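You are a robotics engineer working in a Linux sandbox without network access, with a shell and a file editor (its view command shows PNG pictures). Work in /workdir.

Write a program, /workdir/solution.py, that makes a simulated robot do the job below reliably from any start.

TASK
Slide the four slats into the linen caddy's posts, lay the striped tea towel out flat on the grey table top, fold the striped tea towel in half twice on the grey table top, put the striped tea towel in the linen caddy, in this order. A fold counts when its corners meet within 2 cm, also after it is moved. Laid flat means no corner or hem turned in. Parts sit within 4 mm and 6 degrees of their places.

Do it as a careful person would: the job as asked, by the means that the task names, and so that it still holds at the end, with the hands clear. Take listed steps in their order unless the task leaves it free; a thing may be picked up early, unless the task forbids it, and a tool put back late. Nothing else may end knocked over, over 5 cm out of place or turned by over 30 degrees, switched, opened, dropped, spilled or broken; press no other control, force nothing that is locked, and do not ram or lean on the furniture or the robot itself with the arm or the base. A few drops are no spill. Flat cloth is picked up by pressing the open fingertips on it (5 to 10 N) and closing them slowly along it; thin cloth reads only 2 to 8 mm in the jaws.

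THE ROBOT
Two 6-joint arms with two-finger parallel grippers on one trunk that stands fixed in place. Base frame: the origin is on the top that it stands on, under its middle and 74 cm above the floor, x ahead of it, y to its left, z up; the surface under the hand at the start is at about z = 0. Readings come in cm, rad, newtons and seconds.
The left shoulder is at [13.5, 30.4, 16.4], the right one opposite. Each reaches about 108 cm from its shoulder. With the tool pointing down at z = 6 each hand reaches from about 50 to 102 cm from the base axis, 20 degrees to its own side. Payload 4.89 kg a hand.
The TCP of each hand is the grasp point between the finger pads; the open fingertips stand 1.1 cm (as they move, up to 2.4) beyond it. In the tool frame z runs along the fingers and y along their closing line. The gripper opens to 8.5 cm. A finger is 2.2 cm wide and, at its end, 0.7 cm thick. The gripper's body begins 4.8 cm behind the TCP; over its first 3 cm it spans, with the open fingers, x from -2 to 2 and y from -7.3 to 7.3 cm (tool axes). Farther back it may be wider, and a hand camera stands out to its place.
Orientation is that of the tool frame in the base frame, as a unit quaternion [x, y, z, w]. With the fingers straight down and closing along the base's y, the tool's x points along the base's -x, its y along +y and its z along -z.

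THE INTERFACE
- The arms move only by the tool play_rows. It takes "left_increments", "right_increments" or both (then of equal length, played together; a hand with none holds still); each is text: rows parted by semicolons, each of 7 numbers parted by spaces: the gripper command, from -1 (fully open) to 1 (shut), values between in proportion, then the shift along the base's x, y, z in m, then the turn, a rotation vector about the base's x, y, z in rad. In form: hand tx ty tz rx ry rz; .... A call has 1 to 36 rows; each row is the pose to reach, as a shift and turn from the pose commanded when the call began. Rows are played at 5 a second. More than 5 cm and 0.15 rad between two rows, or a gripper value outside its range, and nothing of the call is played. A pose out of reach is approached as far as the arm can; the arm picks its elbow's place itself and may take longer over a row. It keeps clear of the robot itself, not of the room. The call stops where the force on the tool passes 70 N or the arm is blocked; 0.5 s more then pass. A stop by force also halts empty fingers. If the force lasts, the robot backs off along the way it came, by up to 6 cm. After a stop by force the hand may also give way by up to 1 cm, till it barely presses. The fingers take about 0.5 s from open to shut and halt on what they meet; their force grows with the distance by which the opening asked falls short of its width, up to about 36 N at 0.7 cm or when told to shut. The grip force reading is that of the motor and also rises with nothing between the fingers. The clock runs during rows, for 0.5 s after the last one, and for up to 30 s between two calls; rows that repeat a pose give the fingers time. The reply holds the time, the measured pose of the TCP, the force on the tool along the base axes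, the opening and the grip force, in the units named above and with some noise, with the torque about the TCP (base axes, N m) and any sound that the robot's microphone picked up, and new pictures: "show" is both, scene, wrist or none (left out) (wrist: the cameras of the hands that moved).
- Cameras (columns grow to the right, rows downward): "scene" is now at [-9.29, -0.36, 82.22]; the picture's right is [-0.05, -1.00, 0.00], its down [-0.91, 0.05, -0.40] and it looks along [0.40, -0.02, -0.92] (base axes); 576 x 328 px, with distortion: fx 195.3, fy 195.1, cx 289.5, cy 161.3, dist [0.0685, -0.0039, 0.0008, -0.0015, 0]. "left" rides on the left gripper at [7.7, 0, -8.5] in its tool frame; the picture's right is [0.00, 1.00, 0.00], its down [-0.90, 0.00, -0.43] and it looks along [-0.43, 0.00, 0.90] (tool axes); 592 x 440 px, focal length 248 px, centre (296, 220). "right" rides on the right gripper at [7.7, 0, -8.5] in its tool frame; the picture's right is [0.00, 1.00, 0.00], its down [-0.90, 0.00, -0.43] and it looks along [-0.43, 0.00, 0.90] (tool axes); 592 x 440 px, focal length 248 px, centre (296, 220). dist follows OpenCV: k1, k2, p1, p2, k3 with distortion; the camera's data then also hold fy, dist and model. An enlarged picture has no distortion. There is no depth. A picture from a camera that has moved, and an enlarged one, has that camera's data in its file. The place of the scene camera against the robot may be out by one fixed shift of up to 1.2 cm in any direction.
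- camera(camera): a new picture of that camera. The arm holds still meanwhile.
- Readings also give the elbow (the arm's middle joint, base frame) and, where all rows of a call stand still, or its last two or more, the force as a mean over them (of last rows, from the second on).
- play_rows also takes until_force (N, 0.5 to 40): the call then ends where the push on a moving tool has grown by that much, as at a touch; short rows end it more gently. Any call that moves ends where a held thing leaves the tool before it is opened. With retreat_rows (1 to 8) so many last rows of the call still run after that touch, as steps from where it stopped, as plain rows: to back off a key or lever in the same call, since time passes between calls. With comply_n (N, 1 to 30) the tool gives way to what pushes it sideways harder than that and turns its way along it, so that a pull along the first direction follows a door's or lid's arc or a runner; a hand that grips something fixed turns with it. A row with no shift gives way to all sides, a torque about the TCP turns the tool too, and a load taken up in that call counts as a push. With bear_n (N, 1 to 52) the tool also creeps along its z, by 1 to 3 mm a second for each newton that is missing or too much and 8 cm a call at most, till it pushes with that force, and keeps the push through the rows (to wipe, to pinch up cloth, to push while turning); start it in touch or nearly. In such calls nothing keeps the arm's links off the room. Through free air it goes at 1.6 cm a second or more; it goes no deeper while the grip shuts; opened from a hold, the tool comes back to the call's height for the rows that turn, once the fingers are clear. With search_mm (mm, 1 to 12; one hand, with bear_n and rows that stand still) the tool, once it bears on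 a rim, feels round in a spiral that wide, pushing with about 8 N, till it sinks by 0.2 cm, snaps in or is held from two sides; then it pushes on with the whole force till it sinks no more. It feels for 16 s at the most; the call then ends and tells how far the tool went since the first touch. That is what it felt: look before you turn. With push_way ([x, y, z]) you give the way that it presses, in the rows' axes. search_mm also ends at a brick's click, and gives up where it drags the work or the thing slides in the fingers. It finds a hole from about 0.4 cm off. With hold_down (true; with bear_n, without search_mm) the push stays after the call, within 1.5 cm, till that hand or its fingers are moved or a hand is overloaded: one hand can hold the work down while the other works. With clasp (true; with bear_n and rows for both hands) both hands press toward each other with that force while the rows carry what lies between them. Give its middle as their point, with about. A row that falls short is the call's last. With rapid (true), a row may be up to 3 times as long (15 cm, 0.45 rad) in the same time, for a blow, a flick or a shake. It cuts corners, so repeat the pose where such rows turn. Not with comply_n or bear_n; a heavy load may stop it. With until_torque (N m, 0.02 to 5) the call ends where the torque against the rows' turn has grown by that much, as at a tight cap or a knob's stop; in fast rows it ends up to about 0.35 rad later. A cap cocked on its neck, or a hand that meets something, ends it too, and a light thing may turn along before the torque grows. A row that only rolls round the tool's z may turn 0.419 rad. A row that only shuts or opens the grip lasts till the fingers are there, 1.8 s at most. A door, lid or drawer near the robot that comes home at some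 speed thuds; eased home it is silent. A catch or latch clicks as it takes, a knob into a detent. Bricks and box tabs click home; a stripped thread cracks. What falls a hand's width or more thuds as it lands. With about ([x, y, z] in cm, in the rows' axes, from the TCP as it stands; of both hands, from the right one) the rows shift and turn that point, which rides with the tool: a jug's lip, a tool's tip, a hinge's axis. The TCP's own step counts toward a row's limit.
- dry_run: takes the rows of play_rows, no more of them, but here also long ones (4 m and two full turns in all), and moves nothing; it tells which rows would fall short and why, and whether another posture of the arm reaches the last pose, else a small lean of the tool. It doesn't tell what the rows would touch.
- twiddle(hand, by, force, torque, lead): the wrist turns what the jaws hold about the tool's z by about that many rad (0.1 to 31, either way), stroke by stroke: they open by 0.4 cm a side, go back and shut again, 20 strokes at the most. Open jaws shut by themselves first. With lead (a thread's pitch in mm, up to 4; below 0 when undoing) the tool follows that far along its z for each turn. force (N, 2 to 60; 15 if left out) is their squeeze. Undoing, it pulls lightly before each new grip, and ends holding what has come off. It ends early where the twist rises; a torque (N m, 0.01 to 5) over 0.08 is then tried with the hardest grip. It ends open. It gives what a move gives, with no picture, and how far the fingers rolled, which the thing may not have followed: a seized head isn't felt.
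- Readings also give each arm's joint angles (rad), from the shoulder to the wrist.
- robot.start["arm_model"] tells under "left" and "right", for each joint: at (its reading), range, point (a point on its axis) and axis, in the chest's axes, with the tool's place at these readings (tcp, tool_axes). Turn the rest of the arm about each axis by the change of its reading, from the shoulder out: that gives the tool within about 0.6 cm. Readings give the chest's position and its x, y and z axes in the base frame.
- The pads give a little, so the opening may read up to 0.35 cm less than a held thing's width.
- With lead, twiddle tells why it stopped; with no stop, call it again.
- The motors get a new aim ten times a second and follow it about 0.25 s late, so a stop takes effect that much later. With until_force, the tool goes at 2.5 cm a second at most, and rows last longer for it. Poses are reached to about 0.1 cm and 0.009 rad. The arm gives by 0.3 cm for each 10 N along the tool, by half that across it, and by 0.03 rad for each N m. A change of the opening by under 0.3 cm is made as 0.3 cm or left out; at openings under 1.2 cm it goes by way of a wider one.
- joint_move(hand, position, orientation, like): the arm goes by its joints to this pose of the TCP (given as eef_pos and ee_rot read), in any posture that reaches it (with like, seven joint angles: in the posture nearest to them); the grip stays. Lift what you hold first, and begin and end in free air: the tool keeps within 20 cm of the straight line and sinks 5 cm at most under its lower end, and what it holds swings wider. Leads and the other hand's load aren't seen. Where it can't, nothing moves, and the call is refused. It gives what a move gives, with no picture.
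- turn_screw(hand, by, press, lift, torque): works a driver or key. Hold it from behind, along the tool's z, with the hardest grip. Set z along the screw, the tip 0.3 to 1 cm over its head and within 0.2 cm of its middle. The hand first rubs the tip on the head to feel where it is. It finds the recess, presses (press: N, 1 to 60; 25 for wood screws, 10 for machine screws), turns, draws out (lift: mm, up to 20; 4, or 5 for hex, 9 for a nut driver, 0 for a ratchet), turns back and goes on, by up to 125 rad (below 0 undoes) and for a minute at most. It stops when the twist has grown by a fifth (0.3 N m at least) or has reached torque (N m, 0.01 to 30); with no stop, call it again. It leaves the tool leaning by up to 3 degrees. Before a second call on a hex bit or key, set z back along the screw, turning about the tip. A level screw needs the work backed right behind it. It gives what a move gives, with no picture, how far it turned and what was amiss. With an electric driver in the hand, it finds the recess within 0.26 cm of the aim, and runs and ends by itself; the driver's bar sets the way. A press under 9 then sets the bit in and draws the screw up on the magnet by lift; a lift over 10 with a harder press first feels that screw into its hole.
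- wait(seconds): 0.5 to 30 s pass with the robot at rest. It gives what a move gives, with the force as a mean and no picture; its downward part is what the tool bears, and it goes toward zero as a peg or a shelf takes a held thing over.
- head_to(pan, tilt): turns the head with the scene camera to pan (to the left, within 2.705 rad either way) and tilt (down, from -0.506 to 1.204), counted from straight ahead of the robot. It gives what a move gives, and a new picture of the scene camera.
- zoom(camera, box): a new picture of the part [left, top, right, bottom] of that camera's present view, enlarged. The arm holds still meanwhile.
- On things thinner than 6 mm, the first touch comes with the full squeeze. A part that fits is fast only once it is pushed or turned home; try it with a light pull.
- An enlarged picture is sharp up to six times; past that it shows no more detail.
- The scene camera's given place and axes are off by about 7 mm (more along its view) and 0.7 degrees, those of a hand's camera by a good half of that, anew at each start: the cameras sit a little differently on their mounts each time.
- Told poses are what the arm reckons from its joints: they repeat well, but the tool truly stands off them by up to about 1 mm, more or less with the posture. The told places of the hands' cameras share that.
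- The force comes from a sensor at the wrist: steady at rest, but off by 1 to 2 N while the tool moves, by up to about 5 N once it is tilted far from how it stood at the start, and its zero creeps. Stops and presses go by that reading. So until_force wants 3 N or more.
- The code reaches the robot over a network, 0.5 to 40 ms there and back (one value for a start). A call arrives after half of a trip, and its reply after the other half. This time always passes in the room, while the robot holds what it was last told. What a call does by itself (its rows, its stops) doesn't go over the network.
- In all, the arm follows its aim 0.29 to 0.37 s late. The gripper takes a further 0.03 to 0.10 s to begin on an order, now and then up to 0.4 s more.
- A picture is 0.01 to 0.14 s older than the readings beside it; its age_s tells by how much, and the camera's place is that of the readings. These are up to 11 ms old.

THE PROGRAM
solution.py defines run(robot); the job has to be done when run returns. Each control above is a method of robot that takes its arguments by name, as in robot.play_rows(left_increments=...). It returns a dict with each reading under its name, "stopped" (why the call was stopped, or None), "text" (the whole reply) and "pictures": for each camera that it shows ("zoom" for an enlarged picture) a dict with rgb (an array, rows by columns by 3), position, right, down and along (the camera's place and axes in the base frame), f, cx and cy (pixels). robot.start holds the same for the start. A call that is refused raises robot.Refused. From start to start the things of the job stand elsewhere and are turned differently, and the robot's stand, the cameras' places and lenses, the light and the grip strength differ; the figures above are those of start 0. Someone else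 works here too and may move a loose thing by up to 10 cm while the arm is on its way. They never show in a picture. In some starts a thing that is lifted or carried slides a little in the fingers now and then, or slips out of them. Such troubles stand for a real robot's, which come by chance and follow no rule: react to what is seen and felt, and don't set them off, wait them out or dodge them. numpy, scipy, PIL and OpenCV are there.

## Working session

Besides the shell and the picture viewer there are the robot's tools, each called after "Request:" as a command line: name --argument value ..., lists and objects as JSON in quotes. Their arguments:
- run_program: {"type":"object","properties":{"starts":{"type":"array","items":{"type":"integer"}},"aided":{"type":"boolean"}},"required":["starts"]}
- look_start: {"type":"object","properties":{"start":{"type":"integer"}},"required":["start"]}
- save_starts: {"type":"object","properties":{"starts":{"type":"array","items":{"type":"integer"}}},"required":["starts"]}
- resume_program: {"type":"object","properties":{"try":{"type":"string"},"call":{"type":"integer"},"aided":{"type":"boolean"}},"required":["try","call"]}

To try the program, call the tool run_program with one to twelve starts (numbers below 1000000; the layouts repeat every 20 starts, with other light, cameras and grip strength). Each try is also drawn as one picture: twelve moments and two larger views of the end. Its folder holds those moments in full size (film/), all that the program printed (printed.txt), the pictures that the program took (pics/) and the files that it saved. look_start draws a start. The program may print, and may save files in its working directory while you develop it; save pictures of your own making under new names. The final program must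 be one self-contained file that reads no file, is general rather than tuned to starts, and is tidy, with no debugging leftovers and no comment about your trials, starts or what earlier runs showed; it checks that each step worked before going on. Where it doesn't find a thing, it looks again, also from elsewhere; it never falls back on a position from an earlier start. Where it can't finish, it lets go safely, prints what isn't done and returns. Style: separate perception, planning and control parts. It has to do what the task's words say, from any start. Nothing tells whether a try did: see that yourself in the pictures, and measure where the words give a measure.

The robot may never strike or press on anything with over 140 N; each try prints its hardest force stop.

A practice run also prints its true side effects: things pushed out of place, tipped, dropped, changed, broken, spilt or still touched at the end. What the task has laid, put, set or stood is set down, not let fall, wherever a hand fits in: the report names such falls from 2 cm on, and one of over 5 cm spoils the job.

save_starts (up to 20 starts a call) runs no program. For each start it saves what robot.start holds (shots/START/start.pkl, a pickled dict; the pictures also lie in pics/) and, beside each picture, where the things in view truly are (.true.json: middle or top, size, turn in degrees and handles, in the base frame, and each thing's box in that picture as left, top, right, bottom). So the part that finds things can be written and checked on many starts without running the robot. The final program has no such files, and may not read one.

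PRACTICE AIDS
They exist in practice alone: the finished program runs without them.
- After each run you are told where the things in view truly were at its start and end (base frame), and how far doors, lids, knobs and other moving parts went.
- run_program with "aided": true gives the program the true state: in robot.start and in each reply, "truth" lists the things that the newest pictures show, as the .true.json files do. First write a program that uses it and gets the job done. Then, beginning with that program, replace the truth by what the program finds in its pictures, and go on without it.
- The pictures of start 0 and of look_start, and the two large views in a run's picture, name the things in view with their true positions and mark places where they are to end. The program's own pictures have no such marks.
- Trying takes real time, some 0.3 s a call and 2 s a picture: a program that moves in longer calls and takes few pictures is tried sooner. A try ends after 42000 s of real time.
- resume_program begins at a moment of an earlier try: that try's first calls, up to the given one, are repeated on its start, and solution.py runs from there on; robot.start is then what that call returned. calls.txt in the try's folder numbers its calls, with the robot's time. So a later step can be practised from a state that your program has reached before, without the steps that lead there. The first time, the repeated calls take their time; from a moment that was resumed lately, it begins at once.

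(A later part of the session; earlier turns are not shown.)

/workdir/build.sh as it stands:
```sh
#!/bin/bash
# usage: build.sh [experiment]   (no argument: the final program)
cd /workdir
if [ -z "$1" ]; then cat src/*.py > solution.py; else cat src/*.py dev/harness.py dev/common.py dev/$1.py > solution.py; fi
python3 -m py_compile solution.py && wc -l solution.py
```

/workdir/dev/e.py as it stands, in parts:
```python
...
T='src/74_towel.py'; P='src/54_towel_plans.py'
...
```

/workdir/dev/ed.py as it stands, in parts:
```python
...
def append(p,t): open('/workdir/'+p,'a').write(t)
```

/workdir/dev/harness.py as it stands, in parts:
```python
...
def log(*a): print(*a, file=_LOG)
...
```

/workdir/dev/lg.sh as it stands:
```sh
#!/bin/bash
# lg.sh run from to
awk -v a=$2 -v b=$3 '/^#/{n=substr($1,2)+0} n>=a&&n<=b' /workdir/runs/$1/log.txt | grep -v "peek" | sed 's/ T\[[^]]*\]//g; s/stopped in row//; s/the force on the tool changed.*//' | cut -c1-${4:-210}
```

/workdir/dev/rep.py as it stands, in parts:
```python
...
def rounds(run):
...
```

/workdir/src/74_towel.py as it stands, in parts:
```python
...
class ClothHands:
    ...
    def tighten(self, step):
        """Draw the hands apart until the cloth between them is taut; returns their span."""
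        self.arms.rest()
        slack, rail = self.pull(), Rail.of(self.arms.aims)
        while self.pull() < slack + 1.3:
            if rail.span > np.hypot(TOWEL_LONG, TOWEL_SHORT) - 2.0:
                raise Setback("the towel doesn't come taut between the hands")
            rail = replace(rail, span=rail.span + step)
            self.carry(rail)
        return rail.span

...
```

```bash
cd /workdir && grep -h "carry\|gather/shift" runs/06[4-7]_start*/log.txt | grep -o "op[-0-9.]*" | sed 's/op//' | awk '$1<0.2' | sort -n | uniq -c | tr '\n' ';'; echo; grep -n "op0.0[5-9]\|op0.1 " runs/067_start122/log.txt | head -3 | cut -c1-200; bash dev/lg.sh 067_start122 328 340 | grep -v NOTE; grep -B3 -A3 "held thing" runs/067_start109/log.txt | sed 's/ T\[[^]]*\]//g' | cut -c1-260 | head -40
```

```text
     24 ;     80 0.0;      2 0.03;     62 0.07;     44 0.08;      3 0.09;     18 0.12;     11 0.13;      2 0.14;    124 0.15;    232 0.16;    150 0.17;     85 0.19;
204:#190 t=300.5 spread/keep_trying/flatten/lay_out/move/complete | l [48.0, -10.45, 38.44] y-90.1 F[0.3, 0.0, 0.5] T[0.0, 0.04, -0.04] op0.07 | r [48.0, -54.0, 38.46] y89.8 F[0.2, 0.7, 0.5] T[-0.07, 
205:#191 t=301.5 /spread/keep_trying/flatten/lay_out/tighten/rest | l [48.02, -10.44, 38.39] y-90.1 F[0.0, -0.3, -0.3] T[0.03, -0.01, -0.03] op0.07 | r [47.99, -54.02, 38.45] y89.8 F[0.1, 0.6, 0.5] T[
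206:#192 t=302.3 ying/flatten/lay_out/tighten/carry/lead/complete | l [47.96, -10.14, 38.35] y-90.1 F[-0.1, 0.3, -0.5] T[-0.08, -0.04, -0.04] op0.07 | r [48.01, -54.45, 38.46] y89.8 F[-0.1, 1.3, 0.5] 
#328 t=621.8 ng/flatten/timed/fetch/look/overview/glance/rest | l [48.14, 54.21, 30.01] y0.6 F[0.1, 0.8, 0.3] op8.53 | r [45.29, -33.41, 44.52] y-0.1 F[-0.1, 0.5, 0.7] op8.47 
#329 PIC right ng/flatten/timed/fetch/look/overview/glance/look ([[64.7, -60.3, 0.2], [33.9, -57.4, 1.5], [35.3, -13.3, 0.1], [62.5, -15.4, 2.0]], 0.96, 2.0)
TOWEL  area 0.98 size [28.38 45.96 31.29 44.78] uneven 1.5 oblong [[35.2, -13.3], [63.6, -14.4], [65.0, -60.3], [33.8, -58.0]] [([33.9, -57.9], 0.97), ([64.9, -60.2], 1.03), ([63.2, -14.4], 0.76), ([35.3, -13.4
  > hem_ends {left: Corner([63.23, -14.4], [0.39, -0.92], [-1.0, 0.03], 0.764, 1.000), right: Corner([64.9, -60.24], [0.13, 0.99], [-1.0, 0.09], 1.034, 1.000)} (0.0s)
#330 t=627.4 ying/flatten/take_hem/pinch/travel/move/complete | l [63.11, -16.67, 3.97] y-66.3 F[-0.1, 0.3, 0.4] op3.6 | r [64.08, -57.88, 3.92] y82.7 F[0.3, 0.9, 0.9] op3.6 
#331 t=629.5 _trying/flatten/take_hem/pinch/gather/touch/push | l [63.17, -16.7, 2.44] y-66.3 F[0.5, 0.5, 1.4] op3.6 STOP  7 (left hand): 
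#332 t=631.5 _trying/flatten/take_hem/pinch/gather/touch/push | r [64.11, -57.91, 2.42] y82.7 F[-0.1, 0.8, 2.9] op3.6 STOP  8 (right hand): 
#333 t=643.6 spread/keep_trying/flatten/take_hem/pinch/gather | l [63.18, -16.78, 2.57] y-66.3 F[0.3, -1.5, 2.7] op0.2 | r [64.1, -57.88, 2.58] y82.6 F[-0.9, 2.2, 5.7] op0.14 
#334 t=644.4 latten/take_hem/pinch/gather/shift/move/complete | l [63.15, -16.65, 4.46] y-66.3 F[-0.2, -0.3, 0.2] op0.2 | r [64.08, -57.86, 4.34] y82.6 F[0.1, 0.9, 0.5] op0.07 
  > pinch True (0.1s)
#335 t=648.6 spread/keep_trying/flatten/lay_out/move/complete | l [48.16, -11.06, 38.48] y-89.4 F[-0.2, 0.0, 0.2] op0.2 | r [48.15, -51.31, 38.42] y90.1 F[0.2, 0.8, 0.7] op0.07 
#336 t=649.7 /spread/keep_trying/flatten/lay_out/tighten/rest | l [48.16, -11.07, 38.48] y-89.4 F[0.0, 0.4, 0.2] op0.2 | r [48.14, -51.32, 38.42] y90.1 F[-0.1, 0.7, 0.4] op0.07 
#337 t=650.5 ying/flatten/lay_out/tighten/carry/lead/complete | l [48.23, -10.65, 38.43] y-89.4 F[0.4, 0.3, 0.3] op0.2 | r [48.05, -51.73, 38.42] y90.1 F[-0.2, 1.2, 0.4] op0.07 
#338 t=651.3 ying/flatten/lay_out/tighten/carry/lead/complete | l [48.17, -10.29, 38.5] y-89.4 F[-0.2, -0.5, 1.2] op0.2 | r [48.12, -52.08, 38.43] y90.1 F[-0.2, 0.6, 0.1] op0.07 
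#339 t=652.1 ying/flatten/lay_out/tighten/carry/lead/complete | l [48.13, -9.86, 38.48] y-89.4 F[-0.1, 0.1, 0.0] op0.2 | r [48.06, -52.51, 38.43] y90.1 F[-0.2, 1.3, 0.4] op0.07 
#340 t=653.0 ying/flatten/lay_out/tighten/carry/lead/complete | l [48.2, -9.5, 38.43] y-89.4 F[-0.5, -0.1, 0.2] op0.2 | r [48.11, -52.92, 38.42] y90.1 F[-0.3, 1.1, 0.5] op0.07 
#69 t=100.3 o/fit_all/keep_trying/fit_next/advance/pick/grip | l [38.6, 25.94, 4.84] y0.6 F[-0.2, 0.5, 0.9] op0.6 
#70 t=101.2 trying/fit_next/advance/pick/carry/move/complete | l [38.57, 25.96, 6.32] y0.6 F[0.8, 0.1, -1.0] op0.6 
#71 t=102.3 trying/fit_next/advance/pick/carry/move/complete | l [38.63, 25.94, 12.12] y0.6 F[0.0, -0.1, -0.4] op0.6 
#72 t=105.3 ng/fit_next/advance/slide_in/carry/move/complete | l [46.62, 14.18, 12.1] y57.0 F[0.2, -0.1, 0.7] op0.0 STOP stopped in row 13 (left hand): the held thing left the tool; the commanded pose is now the
#73 t=106.3 go/fit_all/keep_trying/let_go/grip | l [46.62, 14.17, 12.09] y57.0 F[0.0, 0.0, 1.1] op2.2 
#74 t=107.5 go/fit_all/keep_trying/let_go/move/complete | l [46.72, 14.16, 20.08] y57.0 F[1.1, -0.1, 0.3] op2.2 
#75 t=110.3 eck_slats/measure/view_from/travel/move/complete | l [45.24, 12.29, 31.77] y-0.1 F[1.0, -0.1, 0.6] op2.2 | r [48.04, -41.97, 30.02] y-0.0 F[-0.3, 0.2, -0.3] op2.2 
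--
#137 t=193.1 o/fit_all/keep_trying/fit_next/advance/pick/push | l [38.32, 32.65, 4.81] y0.5 F[0.1, -0.4, 0.8] op2.2 
#138 t=194.1 o/fit_all/keep_trying/fit_next/advance/pick/grip | l [38.32, 32.65, 4.82] y0.5 F[0.5, -0.1, 1.1] op0.6 
#139 t=194.9 trying/fit_next/advance/pick/carry/move/complete | l [38.34, 32.64, 6.36] y0.5 F[0.5, -1.1, 0.5] op0.6 
#140 t=196.2 trying/fit_next/advance/pick/carry/move/complete | l [38.29, 32.64, 12.11] y0.5 F[0.2, 0.2, 0.1] op0.0 STOP stopped in row 3 (left hand): the held thing left the tool; the commanded pose is now the 
#141 t=197.2 go/fit_all/keep_trying/let_go/grip | l [38.3, 32.64, 12.1] y0.5 F[0.1, 0.3, 0.1] op2.2 
#142 t=198.4 go/fit_all/keep_trying/let_go/move/complete | l [38.25, 32.55, 20.11] y0.5 F[0.6, 0.0, 0.7] op2.2 
#143 t=200.8 eck_slats/measure/view_from/travel/move/complete | l [45.24, 12.3, 31.73] y-0.1 F[0.0, 0.1, 0.7] op2.2 | r [48.03, -41.98, 30.02] y-0.0 F[0.0, 0.4, 0.1] op2.2 
--
#186 t=260.0 ten/timed/fetch/take_out/pinch/gather/touch/push | r [41.8, 5.55, 2.93] y89.8 F[-0.1, -0.4, 0.7] op4.64 STOP stopped in row 2 (right hand): the force on the tool changed by as much as was asked; the 
#187 t=260.9 ten/timed/fetch/take_out/pinch/gather/touch/push | r [41.8, 5.55, 2.93] y89.8 F[0.3, -0.4, 0.2] op4.64 STOP stopped in row 2 (right hand): the force on the tool changed by as much as was asked; the 
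#188 t=264.6 trying/flatten/timed/fetch/take_out/pinch/gather | r [41.83, 5.58, 3.18] y89.8 F[0.2, -0.5, 3.2] op0.0 
#189 t=265.3 /fetch/take_out/pinch/gather/shift/move/complete | r [41.81, 5.55, 5.05] y89.8 F[0.3, 0.1, -0.3] op0.0 STOP stopped in row 1 (right hand): the held thing left the tool; the commanded pose is now the
  ! pinch SETBACK stopped in row 1 (right hand): the held thing left the tool; the commanded pose is now the measured one
#190 t=266.5 go/spread/keep_trying/let_go/grip | l [48.05, 53.98, 30.02] y-0.2 F[0.4, -0.4, 0.3] op3.64 
#191 t=267.3 o/spread/keep_trying/let_go/travel/move/complete | l [48.05, 53.98, 30.02] y-0.2 F[0.5, -0.5, 0.3] op3.64 
#192 t=268.5 go/spread/keep_trying/let_go/grip | r [41.81, 5.55, 5.04] y89.8 F[0.4, 0.2, -0.4] op3.6 
--
#202 t=291.2 ten/timed/fetch/take_out/pinch/gather/touch/push | r [41.8, 5.56, 2.95] y89.9 F[0.4, 0.0, 0.6] op4.64 STOP stopped in row 10 (right hand): the force on the tool changed by as much as was asked; the
#203 t=292.2 ten/timed/fetch/take_out/pinch/gather/touch/push | r [41.82, 5.56, 2.95] y89.9 F[0.3, 0.2, 0.7] op4.64 STOP stopped in row 2 (right hand): the force on the tool changed by as much as was asked; the 
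#204 t=293.2 ten/timed/fetch/take_out/pinch/gather/touch/push | r [41.83, 5.55, 2.95] y89.9 F[0.6, -0.4, 0.8] op4.64 STOP stopped in row 2 (right hand): the force on the tool changed by as much as was asked; the 
#205 t=297.8 trying/flatten/timed/fetch/take_out/pinch/gather | r [41.78, 5.56, 3.17] y90.0 F[0.3, 0.6, 0.5] op0.0 STOP stopped in row 8 (right hand): the held thing left the tool; the commanded pose is now the
#206 t=298.4 /fetch/take_out/pinch/gather/shift/move/complete | r [41.73, 5.53, 5.16] y90.0 F[0.0, 0.5, -0.9] op0.0 STOP stopped in row 1 (right hand): the held thing left the tool; the commanded pose is now the
  ! pinch SETBACK stopped in row 1 (right hand): the held thing left the tool; the commanded pose is now the measured one
#207 t=299.6 go/spread/keep_trying/let_go/grip | l [48.04, 54.0, 30.04] y-0.3 F[0.2, -1.1, 0.4] op3.64 
#208 t=300.4 o/spread/keep_trying/let_go/travel/move/complete | l [48.04, 54.0, 30.04] y-0.3 F[0.2, -1.0, 0.3] op3.64 
#209 t=301.4 go/spread/keep_trying/let_go/grip | r [41.73, 5.53, 5.14] y90.0 F[0.3, 0.4, -0.7] op3.6 
--
#220 t=325.1 ten/timed/fetch/take_out/pinch/gather/touch/push | r [41.81, 5.44, 2.95] y89.7 F[0.2, 0.0, 0.4] op4.64 STOP stopped in row 2 (right hand): the force on the tool changed by as much as was asked; the 
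#221 t=326.1 ten/timed/fetch/take_out/pinch/gather/touch/push | r [41.82, 5.43, 2.94] y89.7 F[0.2, 0.1, 0.8] op4.64 STOP stopped in row 3 (right hand): the force on the tool changed by as much as was asked; the 
#222 t=329.3 trying/flatten/timed/fetch/take_out/pinch/gather | r [41.8, 5.39, 3.18] y89.7 F[0.5, 0.2, 3.3] op0.0 
#223 t=330.1 /fetch/take_out/pinch/gather/shift/move/complete | r [41.78, 5.39, 5.05] y89.7 F[0.5, 0.2, -0.4] op0.0 STOP stopped in row 1 (right hand): the held thing left the tool; the commanded pose is now the
  ! pinch SETBACK stopped in row 1 (right hand): the held thing left the tool; the commanded pose is now the measured one
```

```bash
cd /workdir && sed -i 's/np.hypot(TOWEL_LONG, TOWEL_SHORT) - 2.0:/np.hypot(TOWEL_LONG, TOWEL_SHORT):/' src/74_towel.py && ./build.sh y9
```

```text
2191 solution.py
```

Request:
run_program --starts '[120,121,122,123,124,125,126,127,109,130,131,132]' --aided true

```text
start 120: the program ran to its end; ended at 592 s after 267 calls; force stops 0; side effects: striped tea towel is still touched; picture: runs/069_start120/film.png
truly, at the start (base frame, cm): linen caddy middle [49.2, 16.6, 3.2], turned 97.0 degrees; long green slat middle [45.5, 32.9, 3.3], turned 180.0 degrees; short green slat middle [45.5, 36.3, 3.3], turned 180.0 degrees; short green slat middle [45.5, 39.7, 3.3], turned 180.0 degrees; long green slat middle [45.5, 43.1, 3.3], turned 180.0 degrees; striped tea towel middle [44.3, -17.4, 2.1], its own corners [[32.4, -19.8, 0.1], [35.9, -10.3, 0.1], [41.0, -10.1, 0.1], [53.1, -24.0, 0.1]], 21% lying open; grey table top top [27.0, -1.0, 0.0], turned 90.0 degrees; linen caddy top [49.2, 16.6, 0.8], turned 97.0 degrees; slat rack middle [45.5, 38.0, 1.1], turned 90.0 degrees
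truly, at the end (base frame, cm): linen caddy middle [49.2, 16.6, 3.2], turned 97.0 degrees; long green slat middle [45.5, 32.9, 3.3], turned 180.0 degrees; short green slat middle [45.5, 36.3, 3.3], turned 180.0 degrees; short green slat middle [45.5, 39.7, 3.3], turned 180.0 degrees; long green slat middle [45.5, 43.1, 3.3], turned 180.0 degrees; striped tea towel middle [55.3, -37.1, 0.3], its own corners [[62.9, -61.2, 0.1], [60.0, -58.5, 0.2], [61.6, -14.9, 0.3], [66.0, -15.9, 0.9]], 56% lying open; grey table top top [27.0, -1.0, 0.0], turned 90.0 degrees; linen caddy top [49.2, 16.6, 0.8], turned 97.0 degrees
ROUND FAILED the towel is not in the fingers
ROUND FAILED a pose is out of reach
FAILED a pose is out of reach

start 121: the program ran to its end; ended at 899 s after 414 calls; force stops 0; side effects: none; picture: runs/069_start121/film.png
truly, at the start (base frame, cm): linen caddy middle [46.4, 8.1, 3.2], turned 91.0 degrees; long green slat middle [46.7, 23.8, 3.3], turned -177.0 degrees; short green slat middle [46.6, 27.2, 3.3], turned -177.0 degrees; short green slat middle [46.4, 30.5, 3.3], turned -177.0 degrees; long green slat middle [46.2, 33.9, 3.3], turned -177.0 degrees; striped tea towel middle [44.3, -27.4, 2.1], its own corners [[32.4, -29.8, 0.1], [35.9, -20.3, 0.1], [41.0, -20.1, 0.1], [53.1, -34.0, 0.1]], 21% lying open; grey table top top [27.0, -11.0, 0.0], turned 90.0 degrees; linen caddy top [46.4, 8.1, 0.8], turned 91.0 degrees; slat rack middle [46.5, 28.9, 1.1], turned 93.0 degrees
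truly, at the end (base frame, cm): linen caddy middle [46.4, 8.1, 3.2], turned 91.0 degrees; long green slat middle [46.7, 23.8, 3.3], turned -177.0 degrees; short green slat middle [46.6, 27.2, 3.3], turned -177.0 degrees; short green slat middle [46.4, 30.5, 3.3], turned -177.0 degrees; long green slat middle [46.2, 33.9, 3.3], turned -177.0 degrees; striped tea towel middle [50.0, -38.7, 0.7], its own corners [[57.7, -28.3, 0.3], [57.8, -28.2, 1.2], [57.7, -28.0, 0.1], [56.6, -27.9, 0.4]], 28% lying open; grey table top top [27.0, -11.0, 0.0], turned 90.0 degrees; linen caddy top [46.4, 8.1, 0.8], turned 91.0 degrees; slat rack middle [46.5, 28.9, 1.1], turned 93.0 degrees

start 122: the program ran to its end; ended at 996 s after 437 calls; force stops 0; side effects: none; picture: runs/069_start122/film.png
truly, at the start (base frame, cm): linen caddy middle [46.8, 7.6, 3.2], turned 90.0 degrees; long green slat middle [46.1, 24.2, 3.3], turned 174.0 degrees; short green slat middle [46.5, 27.6, 3.3], turned 174.0 degrees; short green slat middle [46.9, 30.9, 3.3], turned 174.0 degrees; long green slat middle [47.2, 34.3, 3.3], turned 174.0 degrees; striped tea towel middle [44.3, -27.4, 2.1], its own corners [[32.4, -29.8, 0.1], [35.9, -20.3, 0.1], [41.0, -20.1, 0.1], [53.1, -34.0, 0.1]], 21% lying open; grey table top top [27.0, -11.0, 0.0], turned 90.0 degrees; linen caddy top [46.8, 7.6, 0.8], turned 90.0 degrees; slat rack middle [46.7, 29.3, 1.1], turned 84.0 degrees
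truly, at the end (base frame, cm): linen caddy middle [46.8, 7.6, 3.2], turned 90.0 degrees; long green slat middle [46.1, 24.2, 3.3], turned 174.0 degrees; short green slat middle [46.5, 27.6, 3.3], turned 174.0 degrees; short green slat middle [46.9, 30.9, 3.3], turned 174.0 degrees; long green slat middle [47.2, 34.3, 3.3], turned 174.0 degrees; striped tea towel middle [43.1, -41.1, 0.5], its own corners [[34.9, -60.3, 2.3], [32.2, -61.4, 0.1], [32.1, -18.0, 0.1], [61.3, -25.9, 0.2]], 67% lying open; grey table top top [27.0, -11.0, 0.0], turned 90.0 degrees; linen caddy top [46.8, 7.6, 0.8], turned 90.0 degrees
Setback: the fingers don't get hold of the towel
ROUND FAILED the towel doesn't come taut between the hands
ROUND FAILED the towel is not in the fingers
ROUND FAILED stopped in row 1 (left hand): the held thing left the tool; the commanded pose is now the measured one
ROUND FAILED the towel has not slid along with the fingers

start 123: the program ran to its end; ended at 550 s after 254 calls; force stops 0; side effects: none; picture: runs/069_start123/film.png
truly, at the start (base frame, cm): linen caddy middle [46.7, 8.1, 3.2], turned 89.0 degrees; long green slat middle [48.4, 23.8, 3.3], turned -178.0 degrees; short green slat middle [48.3, 27.2, 3.3], turned -178.0 degrees; short green slat middle [48.2, 30.6, 3.3], turned -178.0 degrees; long green slat middle [48.1, 34.0, 3.3], turned -178.0 degrees; striped tea towel middle [44.3, -27.4, 2.1], its own corners [[32.4, -29.8, 0.1], [35.9, -20.3, 0.1], [41.0, -20.1, 0.1], [53.1, -34.0, 0.1]], 21% lying open; grey table top top [27.0, -11.0, 0.0], turned 90.0 degrees; linen caddy top [46.7, 8.1, 0.8], turned 89.0 degrees; slat rack middle [48.2, 28.9, 1.1], turned 92.0 degrees
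truly, at the end (base frame, cm): linen caddy middle [46.7, 8.1, 3.2], turned 89.0 degrees; long green slat middle [48.4, 23.8, 3.3], turned -178.0 degrees; short green slat middle [48.3, 27.2, 3.3], turned -178.0 degrees; short green slat middle [48.2, 30.6, 3.3], turned -178.0 degrees; long green slat middle [48.1, 34.0, 3.3], turned -178.0 degrees; striped tea towel middle [53.1, -37.3, 0.3], its own corners [[60.8, -61.4, 0.1], [55.5, -58.1, 1.4], [59.4, -15.6, 0.4], [63.6, -15.7, 0.1]], 56% lying open; grey table top top [27.0, -11.0, 0.0], turned 90.0 degrees
ROUND FAILED the towel is not in the fingers
ROUND FAILED a pose is out of reach
FAILED a pose is out of reach

start 124: the program ran to its end; ended at 925 s after 413 calls; force stops 0; side effects: none; picture: runs/069_start124/film.png
truly, at the start (base frame, cm): linen caddy middle [54.1, 16.8, 3.2], turned 93.0 degrees; long green slat middle [47.8, 34.2, 3.3], turned -173.0 degrees; short green slat middle [47.4, 37.6, 3.3], turned -173.0 degrees; short green slat middle [47.0, 41.0, 3.3], turned -173.0 degrees; long green slat middle [46.6, 44.3, 3.3], turned -173.0 degrees; striped tea towel middle [49.3, -17.4, 2.1], its own corners [[37.4, -19.8, 0.1], [40.9, -10.3, 0.1], [46.0, -10.1, 0.1], [58.1, -24.0, 0.1]], 21% lying open; grey table top top [32.0, -1.0, 0.0], turned 90.0 degrees; linen caddy top [54.1, 16.8, 0.8], turned 93.0 degrees; slat rack middle [47.2, 39.3, 1.1], turned 97.0 degrees
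truly, at the end (base frame, cm): linen caddy middle [54.1, 16.8, 3.2], turned 93.0 degrees; long green slat middle [47.8, 34.2, 3.3], turned -173.0 degrees; short green slat middle [47.4, 37.6, 3.3], turned -173.0 degrees; short green slat middle [47.0, 41.0, 3.3], turned -173.0 degrees; long green slat middle [46.6, 44.3, 3.3], turned -173.0 degrees; striped tea towel middle [54.7, -28.2, 0.6], its own corners [[62.0, -17.8, 0.5], [63.1, -17.8, 0.3], [63.1, -17.5, 0.1], [61.4, -17.5, 0.4]], 28% lying open; grey table top top [32.0, -1.0, 0.0], turned 90.0 degrees; linen caddy top [54.1, 16.8, 0.8], turned 93.0 degrees; slat rack middle [47.2, 39.3, 1.1], turned 97.0 degrees
ROUND FAILED the towel is not in the fingers

start 125: the program ran to its end; ended at 934 s after 413 calls; force stops 0; side effects: none; picture: runs/069_start125/film.png
truly, at the start (base frame, cm): linen caddy middle [45.5, 7.5, 3.2], turned 90.0 degrees; long green slat middle [42.3, 23.8, 3.3], turned 176.0 degrees; short green slat middle [42.6, 27.2, 3.3], turned 176.0 degrees; short green slat middle [42.8, 30.6, 3.3], turned 176.0 degrees; long green slat middle [43.0, 34.0, 3.3], turned 176.0 degrees; striped tea towel middle [44.3, -27.4, 2.1], its own corners [[32.4, -29.8, 0.1], [35.9, -20.3, 0.1], [41.0, -20.1, 0.1], [53.1, -34.0, 0.1]], 21% lying open; grey table top top [27.0, -11.0, 0.0], turned 90.0 degrees; linen caddy top [45.5, 7.5, 0.8], turned 90.0 degrees; slat rack middle [42.7, 28.9, 1.1], turned 86.0 degrees
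truly, at the end (base frame, cm): linen caddy middle [45.5, 7.5, 3.2], turned 90.0 degrees; long green slat middle [42.3, 23.8, 3.3], turned 176.0 degrees; short green slat middle [42.6, 27.2, 3.3], turned 176.0 degrees; short green slat middle [42.8, 30.6, 3.3], turned 176.0 degrees; long green slat middle [43.0, 34.0, 3.3], turned 176.0 degrees; striped tea towel middle [46.1, -34.9, 0.2], its own corners [[31.4, -57.5, 2.5], [60.8, -57.4, 0.1], [60.3, -11.4, 0.1], [30.1, -15.9, 0.7]], 94% lying open; grey table top top [27.0, -11.0, 0.0], turned 90.0 degrees; linen caddy top [45.5, 7.5, 0.8], turned 90.0 degrees
ROUND FAILED the towel has not slid along with the fingers

start 126: the program ran to its end; ended at 929 s after 407 calls; force stops 0; side effects: none; picture: runs/069_start126/film.png
truly, at the start (base frame, cm): linen caddy middle [45.5, 7.5, 3.2], turned 90.0 degrees; long green slat middle [44.4, 23.2, 3.3], turned -176.0 degrees; short green slat middle [44.2, 26.6, 3.3], turned -176.0 degrees; short green slat middle [44.0, 30.0, 3.3], turned -176.0 degrees; long green slat middle [43.8, 33.4, 3.3], turned -176.0 degrees; striped tea towel middle [44.3, -27.4, 2.1], its own corners [[32.4, -29.8, 0.1], [35.9, -20.3, 0.1], [41.0, -20.1, 0.1], [53.1, -34.0, 0.1]], 21% lying open; grey table top top [27.0, -11.0, 0.0], turned 90.0 degrees; linen caddy top [45.5, 7.5, 0.8], turned 90.0 degrees; slat rack middle [44.1, 28.3, 1.1], turned 94.0 degrees
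truly, at the end (base frame, cm): linen caddy middle [45.5, 7.5, 3.2], turned 90.0 degrees; long green slat middle [44.4, 23.2, 3.3], turned -176.0 degrees; short green slat middle [44.2, 26.6, 3.3], turned -176.0 degrees; short green slat middle [44.0, 30.0, 3.3], turned -176.0 degrees; long green slat middle [43.8, 33.4, 3.3], turned -176.0 degrees; striped tea towel middle [50.0, -39.1, 0.6], its own corners [[58.6, -29.7, 0.8], [58.1, -29.7, 0.7], [57.9, -28.4, 0.1], [56.4, -28.0, 0.1]], 27% lying open; grey table top top [27.0, -11.0, 0.0], turned 90.0 degrees; linen caddy top [45.5, 7.5, 0.8], turned 90.0 degrees; slat rack middle [44.1, 28.3, 1.1], turned 94.0 degrees
ROUND FAILED the towel is not in the fingers
ROUND FAILED the towel is not in the fingers
ROUND FAILED the towel is not in the fingers

start 127: the program ran to its end; ended at 550 s after 222 calls; force stops 0; side effects: none; picture: runs/069_start127/film.png
truly, at the start (base frame, cm): linen caddy middle [40.5, 7.5, 3.2], turned 90.0 degrees; long green slat middle [42.6, 23.0, 3.3], turned -178.0 degrees; short green slat middle [42.5, 26.4, 3.3], turned -178.0 degrees; short green slat middle [42.4, 29.8, 3.3], turned -178.0 degrees; long green slat middle [42.3, 33.2, 3.3], turned -178.0 degrees; striped tea towel middle [39.3, -27.4, 2.1], its own corners [[27.4, -29.8, 0.1], [30.9, -20.3, 0.1], [36.0, -20.1, 0.1], [48.1, -34.0, 0.1]], 21% lying open; grey table top top [22.0, -11.0, 0.0], turned 90.0 degrees; linen caddy top [40.5, 7.5, 0.8], turned 90.0 degrees; slat rack middle [42.4, 28.1, 1.1], turned 92.0 degrees
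truly, at the end (base frame, cm): linen caddy middle [40.5, 7.5, 3.2], turned 90.0 degrees; long green slat middle [42.6, 23.0, 3.3], turned -178.0 degrees; short green slat middle [42.5, 26.4, 3.3], turned -178.0 degrees; short green slat middle [42.4, 29.8, 3.3], turned -178.0 degrees; long green slat middle [42.3, 33.2, 3.3], turned -178.0 degrees; striped tea towel middle [48.7, -43.8, 0.3], its own corners [[58.7, -66.9, 0.1], [52.0, -66.0, 1.2], [53.2, -21.6, 0.3], [58.1, -21.2, 0.1]], 60% lying open; grey table top top [22.0, -11.0, 0.0], turned 90.0 degrees; linen caddy top [40.5, 7.5, 0.8], turned 90.0 degrees
ROUND FAILED a pose is out of reach
FAILED a pose is out of reach

start 109: the program ran to its end; ended at 888 s after 387 calls; force stops 0; side effects: none; picture: runs/069_start109/film.png
truly, at the start (base frame, cm): linen caddy middle [40.5, 7.5, 3.2], turned 90.0 degrees; long green slat middle [38.7, 22.7, 3.3], turned -179.0 degrees; short green slat middle [38.7, 26.1, 3.3], turned -179.0 degrees; short green slat middle [38.6, 29.5, 3.3], turned -179.0 degrees; long green slat middle [38.6, 32.9, 3.3], turned -179.0 degrees; striped tea towel middle [39.3, -27.4, 2.1], its own corners [[27.4, -29.8, 0.1], [30.9, -20.3, 0.1], [36.0, -20.1, 0.1], [48.1, -34.0, 0.1]], 21% lying open; grey table top top [22.0, -11.0, 0.0], turned 90.0 degrees; linen caddy top [40.5, 7.5, 0.8], turned 90.0 degrees; slat rack middle [38.7, 27.8, 1.1], turned 91.0 degrees
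truly, at the end (base frame, cm): linen caddy middle [40.5, 7.5, 3.2], turned 90.0 degrees; long green slat middle [38.7, 22.7, 3.3], turned -179.0 degrees; short green slat middle [38.7, 26.1, 3.3], turned -179.0 degrees; short green slat middle [38.6, 29.5, 3.3], turned -179.0 degrees; long green slat middle [38.6, 32.9, 3.3], turned -179.0 degrees; striped tea towel middle [43.5, -43.8, 0.1], its own corners [[57.8, -68.2, 1.0], [26.8, -64.8, 0.2], [29.6, -20.5, 0.7], [59.8, -22.9, 1.6]], 100% lying open; grey table top top [22.0, -11.0, 0.0], turned 90.0 degrees; linen caddy top [40.5, 7.5, 0.8], turned 90.0 degrees
Setback: stopped in row 1 (left hand): the held thing left the tool; the commanded pose is now the measured one

start 130: the program ran to its end; ended at 983 s after 430 calls; force stops 0; side effects: none; picture: runs/069_start130/film.png
truly, at the start (base frame, cm): linen caddy middle [45.5, 7.5, 3.2], turned 90.0 degrees; long green slat middle [42.0, 23.6, 3.3], turned 176.0 degrees; short green slat middle [42.3, 27.0, 3.3], turned 176.0 degrees; short green slat middle [42.5, 30.4, 3.3], turned 176.0 degrees; long green slat middle [42.8, 33.8, 3.3], turned 176.0 degrees; striped tea towel middle [44.3, -27.4, 2.1], its own corners [[32.4, -29.8, 0.1], [35.9, -20.3, 0.1], [41.0, -20.1, 0.1], [53.1, -34.0, 0.1]], 21% lying open; grey table top top [27.0, -11.0, 0.0], turned 90.0 degrees; linen caddy top [45.5, 7.5, 0.8], turned 90.0 degrees; slat rack middle [42.4, 28.7, 1.1], turned 86.0 degrees
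truly, at the end (base frame, cm): linen caddy middle [45.5, 7.5, 3.2], turned 90.0 degrees; long green slat middle [42.0, 23.6, 3.3], turned 176.0 degrees; short green slat middle [42.3, 27.0, 3.3], turned 176.0 degrees; short green slat middle [42.5, 30.4, 3.3], turned 176.0 degrees; long green slat middle [42.8, 33.8, 3.3], turned 176.0 degrees; striped tea towel middle [41.1, -35.6, 0.4], its own corners [[31.8, -54.8, 0.1], [57.8, -48.2, 1.7], [36.2, -8.3, 0.1], [54.9, -26.4, 0.1]], 58% lying open; grey table top top [27.0, -11.0, 0.0], turned 90.0 degrees; linen caddy top [45.5, 7.5, 0.8], turned 90.0 degrees; slat rack middle [42.4, 28.7, 1.1], turned 86.0 degrees
Setback: the towel is not in the fingers
ROUND FAILED the towel is not in the fingers
ROUND FAILED the towel is not in the fingers
ROUND FAILED the towel is not in the fingers
ROUND FAILED the towel has not slid along with the fingers

start 131: the program ran to its end; ended at 892 s after 414 calls; force stops 0; side effects: striped tea towel is still touched; picture: runs/069_start131/film.png
truly, at the start (base frame, cm): linen caddy middle [45.5, 7.5, 3.2], turned 90.0 degrees; long green slat middle [42.7, 23.5, 3.3], turned -174.0 degrees; short green slat middle [42.3, 26.9, 3.3], turned -174.0 degrees; short green slat middle [41.9, 30.3, 3.3], turned -174.0 degrees; long green slat middle [41.6, 33.7, 3.3], turned -174.0 degrees; striped tea towel middle [44.3, -27.4, 2.1], its own corners [[32.4, -29.8, 0.1], [35.9, -20.3, 0.1], [41.0, -20.1, 0.1], [53.1, -34.0, 0.1]], 21% lying open; grey table top top [27.0, -11.0, 0.0], turned 90.0 degrees; linen caddy top [45.5, 7.5, 0.8], turned 90.0 degrees; slat rack middle [42.1, 28.6, 1.1], turned 96.0 degrees
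truly, at the end (base frame, cm): linen caddy middle [45.5, 7.5, 3.2], turned 90.0 degrees; long green slat middle [42.7, 23.5, 3.3], turned -174.0 degrees; short green slat middle [42.3, 26.9, 3.3], turned -174.0 degrees; short green slat middle [41.9, 30.3, 3.3], turned -174.0 degrees; long green slat middle [41.6, 33.7, 3.3], turned -174.0 degrees; striped tea towel middle [56.3, -35.9, 0.3], its own corners [[65.0, -58.4, 1.0], [65.6, -58.6, 0.6], [63.1, -13.1, 0.1], [61.6, -13.5, 0.3]], 53% lying open; grey table top top [27.0, -11.0, 0.0], turned 90.0 degrees; linen caddy top [45.5, 7.5, 0.8], turned 90.0 degrees
Setback: stopped in row 27 (right hand): the held thing left the tool; the commanded pose is now the measured one
ROUND FAILED the towel is not in the fingers
ROUND FAILED stopped in row 1 (right hand): the held thing left the tool; the commanded pose is now the measured one
ROUND FAILED a pose is out of reach
FAILED a pose is out of reach

start 132: the program ran to its end; ended at 938 s after 429 calls; force stops 0; side effects: none; picture: runs/069_start132/film.png
truly, at the start (base frame, cm): linen caddy middle [50.5, 7.5, 3.2], turned 90.0 degrees; long green slat middle [52.8, 23.3, 3.3], turned 177.0 degrees; short green slat middle [53.0, 26.7, 3.3], turned 177.0 degrees; short green slat middle [53.1, 30.1, 3.3], turned 177.0 degrees; long green slat middle [53.3, 33.5, 3.3], turned 177.0 degrees; striped tea towel middle [49.3, -27.4, 2.1], its own corners [[37.4, -29.8, 0.1], [40.9, -20.3, 0.1], [46.0, -20.1, 0.1], [58.1, -34.0, 0.1]], 21% lying open; grey table top top [32.0, -11.0, 0.0], turned 90.0 degrees; linen caddy top [50.5, 7.5, 0.8], turned 90.0 degrees; slat rack middle [53.0, 28.4, 1.1], turned 87.0 degrees
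truly, at the end (base frame, cm): linen caddy middle [50.5, 7.5, 3.2], turned 90.0 degrees; long green slat middle [52.8, 23.3, 3.3], turned 177.0 degrees; short green slat middle [53.0, 26.7, 3.3], turned 177.0 degrees; short green slat middle [53.1, 30.1, 3.3], turned 177.0 degrees; long green slat middle [53.3, 33.5, 3.3], turned 177.0 degrees; striped tea towel middle [53.4, -33.3, 0.1], its own corners [[38.0, -9.7, 0.6], [68.0, -11.9, 2.2], [68.2, -56.0, 0.1], [37.3, -55.0, 1.2]], 100% lying open; grey table top top [32.0, -11.0, 0.0], turned 90.0 degrees; linen caddy top [50.5, 7.5, 0.8], turned 90.0 degrees; slat rack middle [53.0, 28.4, 1.1], turned 87.0 degrees
ROUND FAILED the towel is not in the fingers
```

```bash
cd /workdir && cat > dev/t37.py <<'EOF'
import sys; sys.path.insert(0,'/workdir/dev')
from rep import *
out=[]
for run in sorted(glob.glob('/workdir/runs/'+sys.argv[1]+'*')):
    L=open(run+'/log.txt').read().split('\n')
    for S in rounds(run):
        if 'flat' not in S: continue
        i=S['i']; T=S['tune']; a=S['flat'][0][i]; n=S['flat'][2]
        l=[l for l in L if re.match(r'#(\d+) ',l) and int(l.split()[0][1:])>n and 'gather/shift' in l][:1]
        ops=re.findall(r'op([\d.]+)',l[0]) if l else []
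        o='d%.1f a%d l%.2f z%.1f o%.1f %s#%d z%s %s'%(T['depth'],T['anchor'],T['lean'],T['z'],T['open'],run[-3:],n,a[[0,3],2],' '.join(ops))
        if 'fold1' in S:
            d=S['fold1'][0][i]; sh=np.array([T['reach']-2.9,0]); p=S['pinched'][0][i]
            o+=' pz%s L%s R%s z%s mv%s%s'%(p[[0,3],2],(d[0]-d[1])[:2]+sh,(d[3]-d[2])[:2]+sh,d[[0,3],2],(d-a)[1,:2],(d-a)[2,:2])
        out.append(o)
print('\n'.join(sorted(out)))
EOF
python3 dev/t37.py 069; grep -h -B1 "out of reach" runs/069_start1*/log.txt | sed 's/ T\[[^]]*\]//g' | cut -c1-260 | head -24
```

```text
d0.5 a0 l0.25 z1.0 o1.4 123#139 z[0.9 0.1] 0.28 0.0
d0.5 a0 l0.25 z1.0 o1.4 126#365 z[1.4 1.4] 0.24 0.2 pz[2.8 3.5] L[ 1.4 -0.3] R[-0.4  0.3] z[0.1 0.4] mv[-1.5  0.6][-1.1  0.1]
d0.5 a0 l0.25 z1.7 o1.4 130#308 z[1.5 0.1] 0.21 0.0
d0.5 a0 l0.25 z1.7 o2.4 126#135 z[0.1 0.9] 0.08 0.16
d0.5 a0 l0.55 z1.0 o2.4 120#136 z[0.8 0.1] 0.2 0.0
d0.5 a0 l0.55 z1.7 o1.4 122#356 z[0.5 0.1] 0.0 0.0
d0.5 a0 l0.55 z1.7 o2.4 126#204 z[1.1 0.1] 0.24 0.0
d0.5 a1 l0.25 z1.0 o1.4 121#95 z[1.3 1.1] 0.15 0.19 pz[3.4 3.3] L[-0.9  0.4] R[0.3 0.3] z[0.3 0.3] mv[ 0.1 -0.1][-0.7 -0.4]
d0.5 a1 l0.25 z1.0 o2.4 120#91 z[0.7 1.2] 0.55 0.15 pz[2.9 3.5] L[-0.7 -0.2] R[0.3 0.2] z[1.5 0.3] mv[ 0.8 -0.4][-0.4 -0.1]
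d0.5 a1 l0.25 z1.7 o1.4 122#218 z[1.3 0.9] 0.17 0.17 pz[3.6 3.2] L[-0.7 -0.2] R[0.5 0.2] z[0.3 0.7] mv[0. 0.][-0.4 -0.1]
d0.5 a1 l0.25 z1.7 o2.4 125#275 z[1.4 1.5] 0.16 0.16 pz[3.3 3.6] L[-0.7  0.4] R[-0.2  0.2] z[0.4 0.4] mv[-0.1 -0.1][-0.3 -0.1]
d0.5 a1 l0.25 z1.7 o2.4 130#217 z[1.2 0.9] 0.17 0.17 pz[3.4 3.4] L[-0.9 -0.2] R[ 0.1 -0.1] z[0.3 0.5] mv[ 0.  -0.1][-0.4 -0.1]
d0.5 a1 l0.55 z1.0 o1.4 126#181 z[1.3 0.2] 0.28 0.04
d0.5 a1 l0.55 z1.0 o2.4 122#335 z[0.4 0.1] 0.0 0.07
d0.5 a1 l0.55 z1.0 o2.4 123#93 z[1.1 1.2] 0.16 0.21 pz[3.8 3.4] L[-1.2 -0.3] R[-0.4 -0.1] z[0.3 0.3] mv[ 2.8 -0.5][ 2.  -0.1]
d0.5 a1 l0.55 z1.7 o1.4 127#164 z[1.4 0.9] 0.15 0.15 pz[3.9 3.3] L[-0.7 -0.4] R[0.1 0.1] z[0.3 0.5] mv[-0.4  0. ][-0.4  0. ]
d0.5 a1 l0.55 z1.7 o1.4 132#224 z[0.1 1. ] 0.0 0.17
d0.5 a1 l0.55 z1.7 o2.4 123#241 z[1.3 0.7] 0.21 0.23
d0.9 a0 l0.25 z1.0 o1.4 121#372 z[1.6 0.8] 0.19 0.19 pz[3.5 3. ] L[-1.  0.] R[0.  0.5] z[0.7 0.7] mv[0.  0.1][-1.3 -0.2]
d0.9 a0 l0.25 z1.0 o2.4 122#166 z[1.3 1.6] 0.2 0.17 pz[3.1 4. ] L[0.7 0.2] R[1.2 1.1] z[0.2 0.3] mv[-1.7 -0.4][-0.9 -0.8]
d0.9 a0 l0.25 z1.7 o1.4 124#255 z[1.2 1. ] 0.15 0.21 pz[3.4 3.3] L[-0.3  0.3] R[0.7 0.2] z[0.3 0.4] mv[-0.6  0. ][-1.  0.]
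d0.9 a0 l0.25 z1.7 o2.4 122#377 z[0.5 0.1] 0.2 0.24 pz[1.9 1.8] L[ 2.  -1.4] R[-1.4  0.1] z[1.2 2.1] mv[-1.8  0.3][-0.3  0.4]
d0.9 a0 l0.55 z1.0 o1.4 127#111 z[1.3 0.1] 0.2 0.09 pz[3.3 0.1] L[-1.5 -1. ] R[-17.6   3.6] z[0.4 0.5] mv[-0.3  0. ][-2.9  0.3]
d0.9 a0 l0.55 z1.0 o2.4 120#204 z[0.5 1.3] 0.2 0.2 pz[4.1 3.3] L[ 1.  -1.4] R[-0.5 -1.3] z[1.  0.1] mv[-0.1  0.9][2.5 1.6]
d0.9 a0 l0.55 z1.0 o2.4 120#253 z[0.7 1.5] 0.15 0.15
d0.9 a0 l0.55 z1.0 o2.4 124#298 z[0.9 0.1] 0.21 0.03
d0.9 a0 l0.55 z1.0 o2.4 131#400 z[1.6 1.1] 0.15 0.15
d0.9 a1 l0.25 z1.0 o1.4 125#88 z[0.7 1.1] 0.21 0.21 pz[3.7 3.2] L[ 4.1 -2.4] R[ 0.9 -1.2] z[0.3 0.5] mv[-2.3  1.7][0.2 1.9]
d0.9 a1 l0.25 z1.0 o1.4 131#237 z[0.1 0.1] 0.19 0.0
d0.9 a1 l0.25 z1.7 o1.4 123#161 z[1.4 0.1] 0.23 0.07 pz[3.3 0.1] L[ 1.9 -4. ] R[-25.2   9. ] z[2.1 0.1] mv[-0.3 -0.1][-3.5 -0.1]
d0.9 a1 l0.25 z1.7 o1.4 125#187 z[1.4 1.2] 0.16 0.16 pz[3.7 3.3] L[-0.7  0. ] R[ 0.7 -0.1] z[0.3 0.5] mv[0.1 0. ][-0.4  0.2]
d0.9 a1 l0.25 z1.7 o1.4 132#317 z[0.1 0.9] 0.23 0.17 pz[2.4 3.3] L[ 2.8 -2.1] R[ 0.4 -0.6] z[1.8 0.3] mv[-0.2  0.7][-0.7  0.7]
d0.9 a1 l0.25 z1.7 o2.4 120#158 z[0.8 0.1] 0.15 0.15 pz[2.6 3. ] L[ 1.1 -1. ] R[-1.4  0.2] z[0.3 1.5] mv[-0.7 -0.2][ 0.1 -0.2]
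d0.9 a1 l0.25 z1.7 o2.4 131#92 z[1.6 1.1] 0.19 0.15 pz[3.1 3.2] L[ 1.9 -0.6] R[ 1.1 -0.4] z[0.8 0.2] mv[0.4 0.3][-0.6  0.2]
d0.9 a1 l0.55 z1.7 o1.4 127#209 z[1.2 0.2] 0.15 0.15
d0.9 a1 l0.55 z1.7 o1.4 130#287 z[1.4 0.1] 0.17 0.04
d0.9 a1 l0.55 z1.7 o2.4 124#373 z[1.3 1.1] 0.15 0.15 pz[3.3 3.3] L[-1.4  0. ] R[-1.  0.] z[1.  0.6] mv[0.8 0.1][0.  0.1]
d1.3 a0 l0.25 z1.0 o2.4 130#164 z[1.3 0.1] 0.17 0.23 pz[3.3 1.9] L[0.3 0.6] R[0.7 0.8] z[0.2 1.8] mv[-1.4 -0.5][-1.  -0.8]
d1.3 a0 l0.25 z1.7 o1.4 125#325 z[0.6 1.2] 0.21 0.16 pz[2.2 3. ] L[ 0.3 -1.7] R[-0.1 -0.4] z[1.2 0.5] mv[-0.5  1.1][-1.1  1. ]
d1.3 a0 l0.25 z1.7 o1.4 132#114 z[0.4 1. ] 0.2 0.17 pz[3.  4.3] L[-0.1  0.8] R[2.5 1.7] z[0.7 0.4] mv[-0.7 -1.4][-2.  -1.1]
d1.3 a0 l0.25 z1.7 o2.4 130#363 z[1.3 1.2] 0.17 0.17 pz[2.2 3. ] L[ 1.1 -0.1] R[2.4 0.1] z[0.7 0.8] mv[0.4 0.1][-1.8  0.2]
d1.3 a0 l0.55 z1.0 o2.4 130#264 z[1.3 0.1] 0.21 0.0
d1.3 a0 l0.55 z1.7 o2.4 124#160 z[1.2 1.1] 0.15 0.15 pz[3.7 3.1] L[-0.4  0.1] R[0.6 0.2] z[0.3 0.3] mv[-0.1 -0.2][-1.1 -0.1]
d1.3 a1 l0.25 z1.0 o1.4 126#276 z[0.2 1.1] 0.24 0.16 pz[2.  3.2] L[-0.1 -0.6] R[ 1.4 -0.1] z[2.1 0.3] mv[0.3 0.2][-1.5  0.2]
d1.3 a1 l0.25 z1.0 o2.4 121#266 z[1.5 0.8] 0.15 0.19 pz[3.5 2.5] L[-0.8  0.4] R[3.2 1.1] z[0.3 0.8] mv[ 0.5 -0.2][-0.8 -0.4]
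d1.3 a1 l0.25 z1.0 o2.4 122#115 z[1.5 0.8] 0.17 0.17 pz[2.9 2.9] L[-1.8  0. ] R[0.  0.7] z[0.2 0.3] mv[ 0.3 -0.1][-0.6 -0.2]
d1.3 a1 l0.25 z1.0 o2.4 124#207 z[0.7 0.1] 0.15 0.15 pz[2.8 2.6] L[ 0.8 -1. ] R[-3.5  0.2] z[0.8 2.9] mv[ 0.2 -0.7][ 0.3 -0.4]
d1.3 a1 l0.25 z1.0 o2.4 124#319 z[0.9 0.1] 0.15 0.24 pz[2.8 1.4] L[0.8 0.3] R[-0.5  0.5] z[0.9 1.9] mv[ 0.4 -0.5][ 0.1 -0.4]
d1.3 a1 l0.25 z1.7 o2.4 131#282 z[1.5 1.4] 0.19 0.15 pz[3.3 2.7] L[ 0.2 -0.1] R[ 2.  -0.1] z[0.7 0.5] mv[1.6 0.4][-1.3  0.8]
d1.3 a1 l0.55 z1.0 o1.4 132#245 z[0.1 1.1] 0.23 0.17 pz[2.1 3.5] L[ 0.8 -1.1] R[0.2 0.1] z[1.6 0.3] mv[-0.3  0.1][-0.7  0. ]
d1.3 a1 l0.55 z1.0 o2.4 121#137 z[1.2 0.1] 0.15 0.15 pz[3.5 2. ] L[ 0. -1.] R[-0.7 -0.6] z[0.9 1.4] mv[ 1.8 -0.6][3.  0.3]
d1.3 a1 l0.55 z1.0 o2.4 132#166 z[1.8 1.7] 0.2 0.17 pz[3.9 2.6] L[-1.4  0.2] R[-0.6 -0.3] z[0.9 0.2] mv[ 4.3 -0.3][3. 1.]
d1.3 a1 l0.55 z1.7 o1.4 126#228 z[1.1 0.1] 0.24 0.28 pz[4.4 1.9] L[-4.5 -1.2] R[-3.2  0.2] z[2.2 0.8] mv[-0.3 -0.1][-0.5 -0.1]
d1.3 a1 l0.55 z1.7 o2.4 124#111 z[1.  0.1] 0.15 0.24 pz[2.6 2. ] L[-0.1 -0.4] R[-0.6  0.3] z[0.3 1.8] mv[-0.3 -0.3][ 0.1 -0.3]
#265 t=590.3 go/fold_lengthwise/lead/complete | l [62.22, -16.57, 3.09] y-90.2 F[-0.7, -0.4, -0.3] op2.35 | r [61.15, -57.8, 3.1] y88.4 F[1.2, -0.1, 0.8] op2.35 
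  NOTE left hand out of reach, approached as far as the arm can: row 7 (row 7: joint 3 at its end (1 is at the shoulder); short by 0.4 cm and 0.0 rad)
SETBACK a pose is out of reach
--
#267 t=592.5 go/let_go/travel/move/complete | l [62.08, -16.36, 5.79] y-90.3 F[-0.2, -0.1, -1.0] op3.55 
  NOTE left hand out of reach, approached as far as the arm can: row 2 (row 2: joint 3 at its end (1 is at the shoulder); short by 2.3 cm and 0.0 rad)
--
#252 t=548.2 go/fold_lengthwise/lead/complete | l [61.77, -16.84, 3.73] y-92.0 F[-0.5, 1.0, 0.6] op2.37 | r [59.67, -58.2, 3.77] y86.8 F[-0.8, 0.3, 2.0] op2.44 
  NOTE left hand out of reach, approached as far as the arm can: row 7 (row 7: joint 3 at its end (1 is at the shoulder); short by 0.4 cm and 0.0 rad)
SETBACK a pose is out of reach
--
#254 t=550.3 go/let_go/travel/move/complete | l [61.59, -16.68, 6.29] y-91.9 F[-0.6, 1.2, -0.1] op3.56 
  NOTE left hand out of reach, approached as far as the arm can: row 2 (row 2: joint 3 at its end (1 is at the shoulder); short by 2.1 cm and 0.0 rad)
--
#220 t=547.8 go/fold_lengthwise/lead/complete | l [55.88, -23.43, 3.81] y-88.9 F[-1.0, -0.2, 0.4] op1.36 | r [56.45, -64.91, 3.79] y90.3 F[-1.0, 0.6, 0.2] op1.36 
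  NOTE left hand out of reach, approached as far as the arm can: row 6 (row 6: joint 3 at its end (1 is at the shoulder); short by 0.5 cm and 0.0 rad)
SETBACK a pose is out of reach
--
#222 t=550.0 go/let_go/travel/move/complete | l [55.7, -23.23, 6.3] y-88.9 F[-0.9, -1.0, -1.0] op3.55 
  NOTE left hand out of reach, approached as far as the arm can: row 2 (row 2: joint 3 at its end (1 is at the shoulder); short by 2.1 cm and 0.0 rad)
--
#412 t=889.4 go/fold_lengthwise/lead/complete | l [63.82, -14.7, 3.08] y-89.0 F[2.0, -0.1, 0.7] op2.36 | r [65.01, -56.76, 3.1] y90.0 F[-0.9, -0.6, 1.6] op2.36 
  NOTE left hand out of reach, approached as far as the arm can: row 4 (row 4: joint 3 at its end (1 is at the shoulder); short by 0.8 cm and 0.0 rad)
SETBACK a pose is out of reach
```

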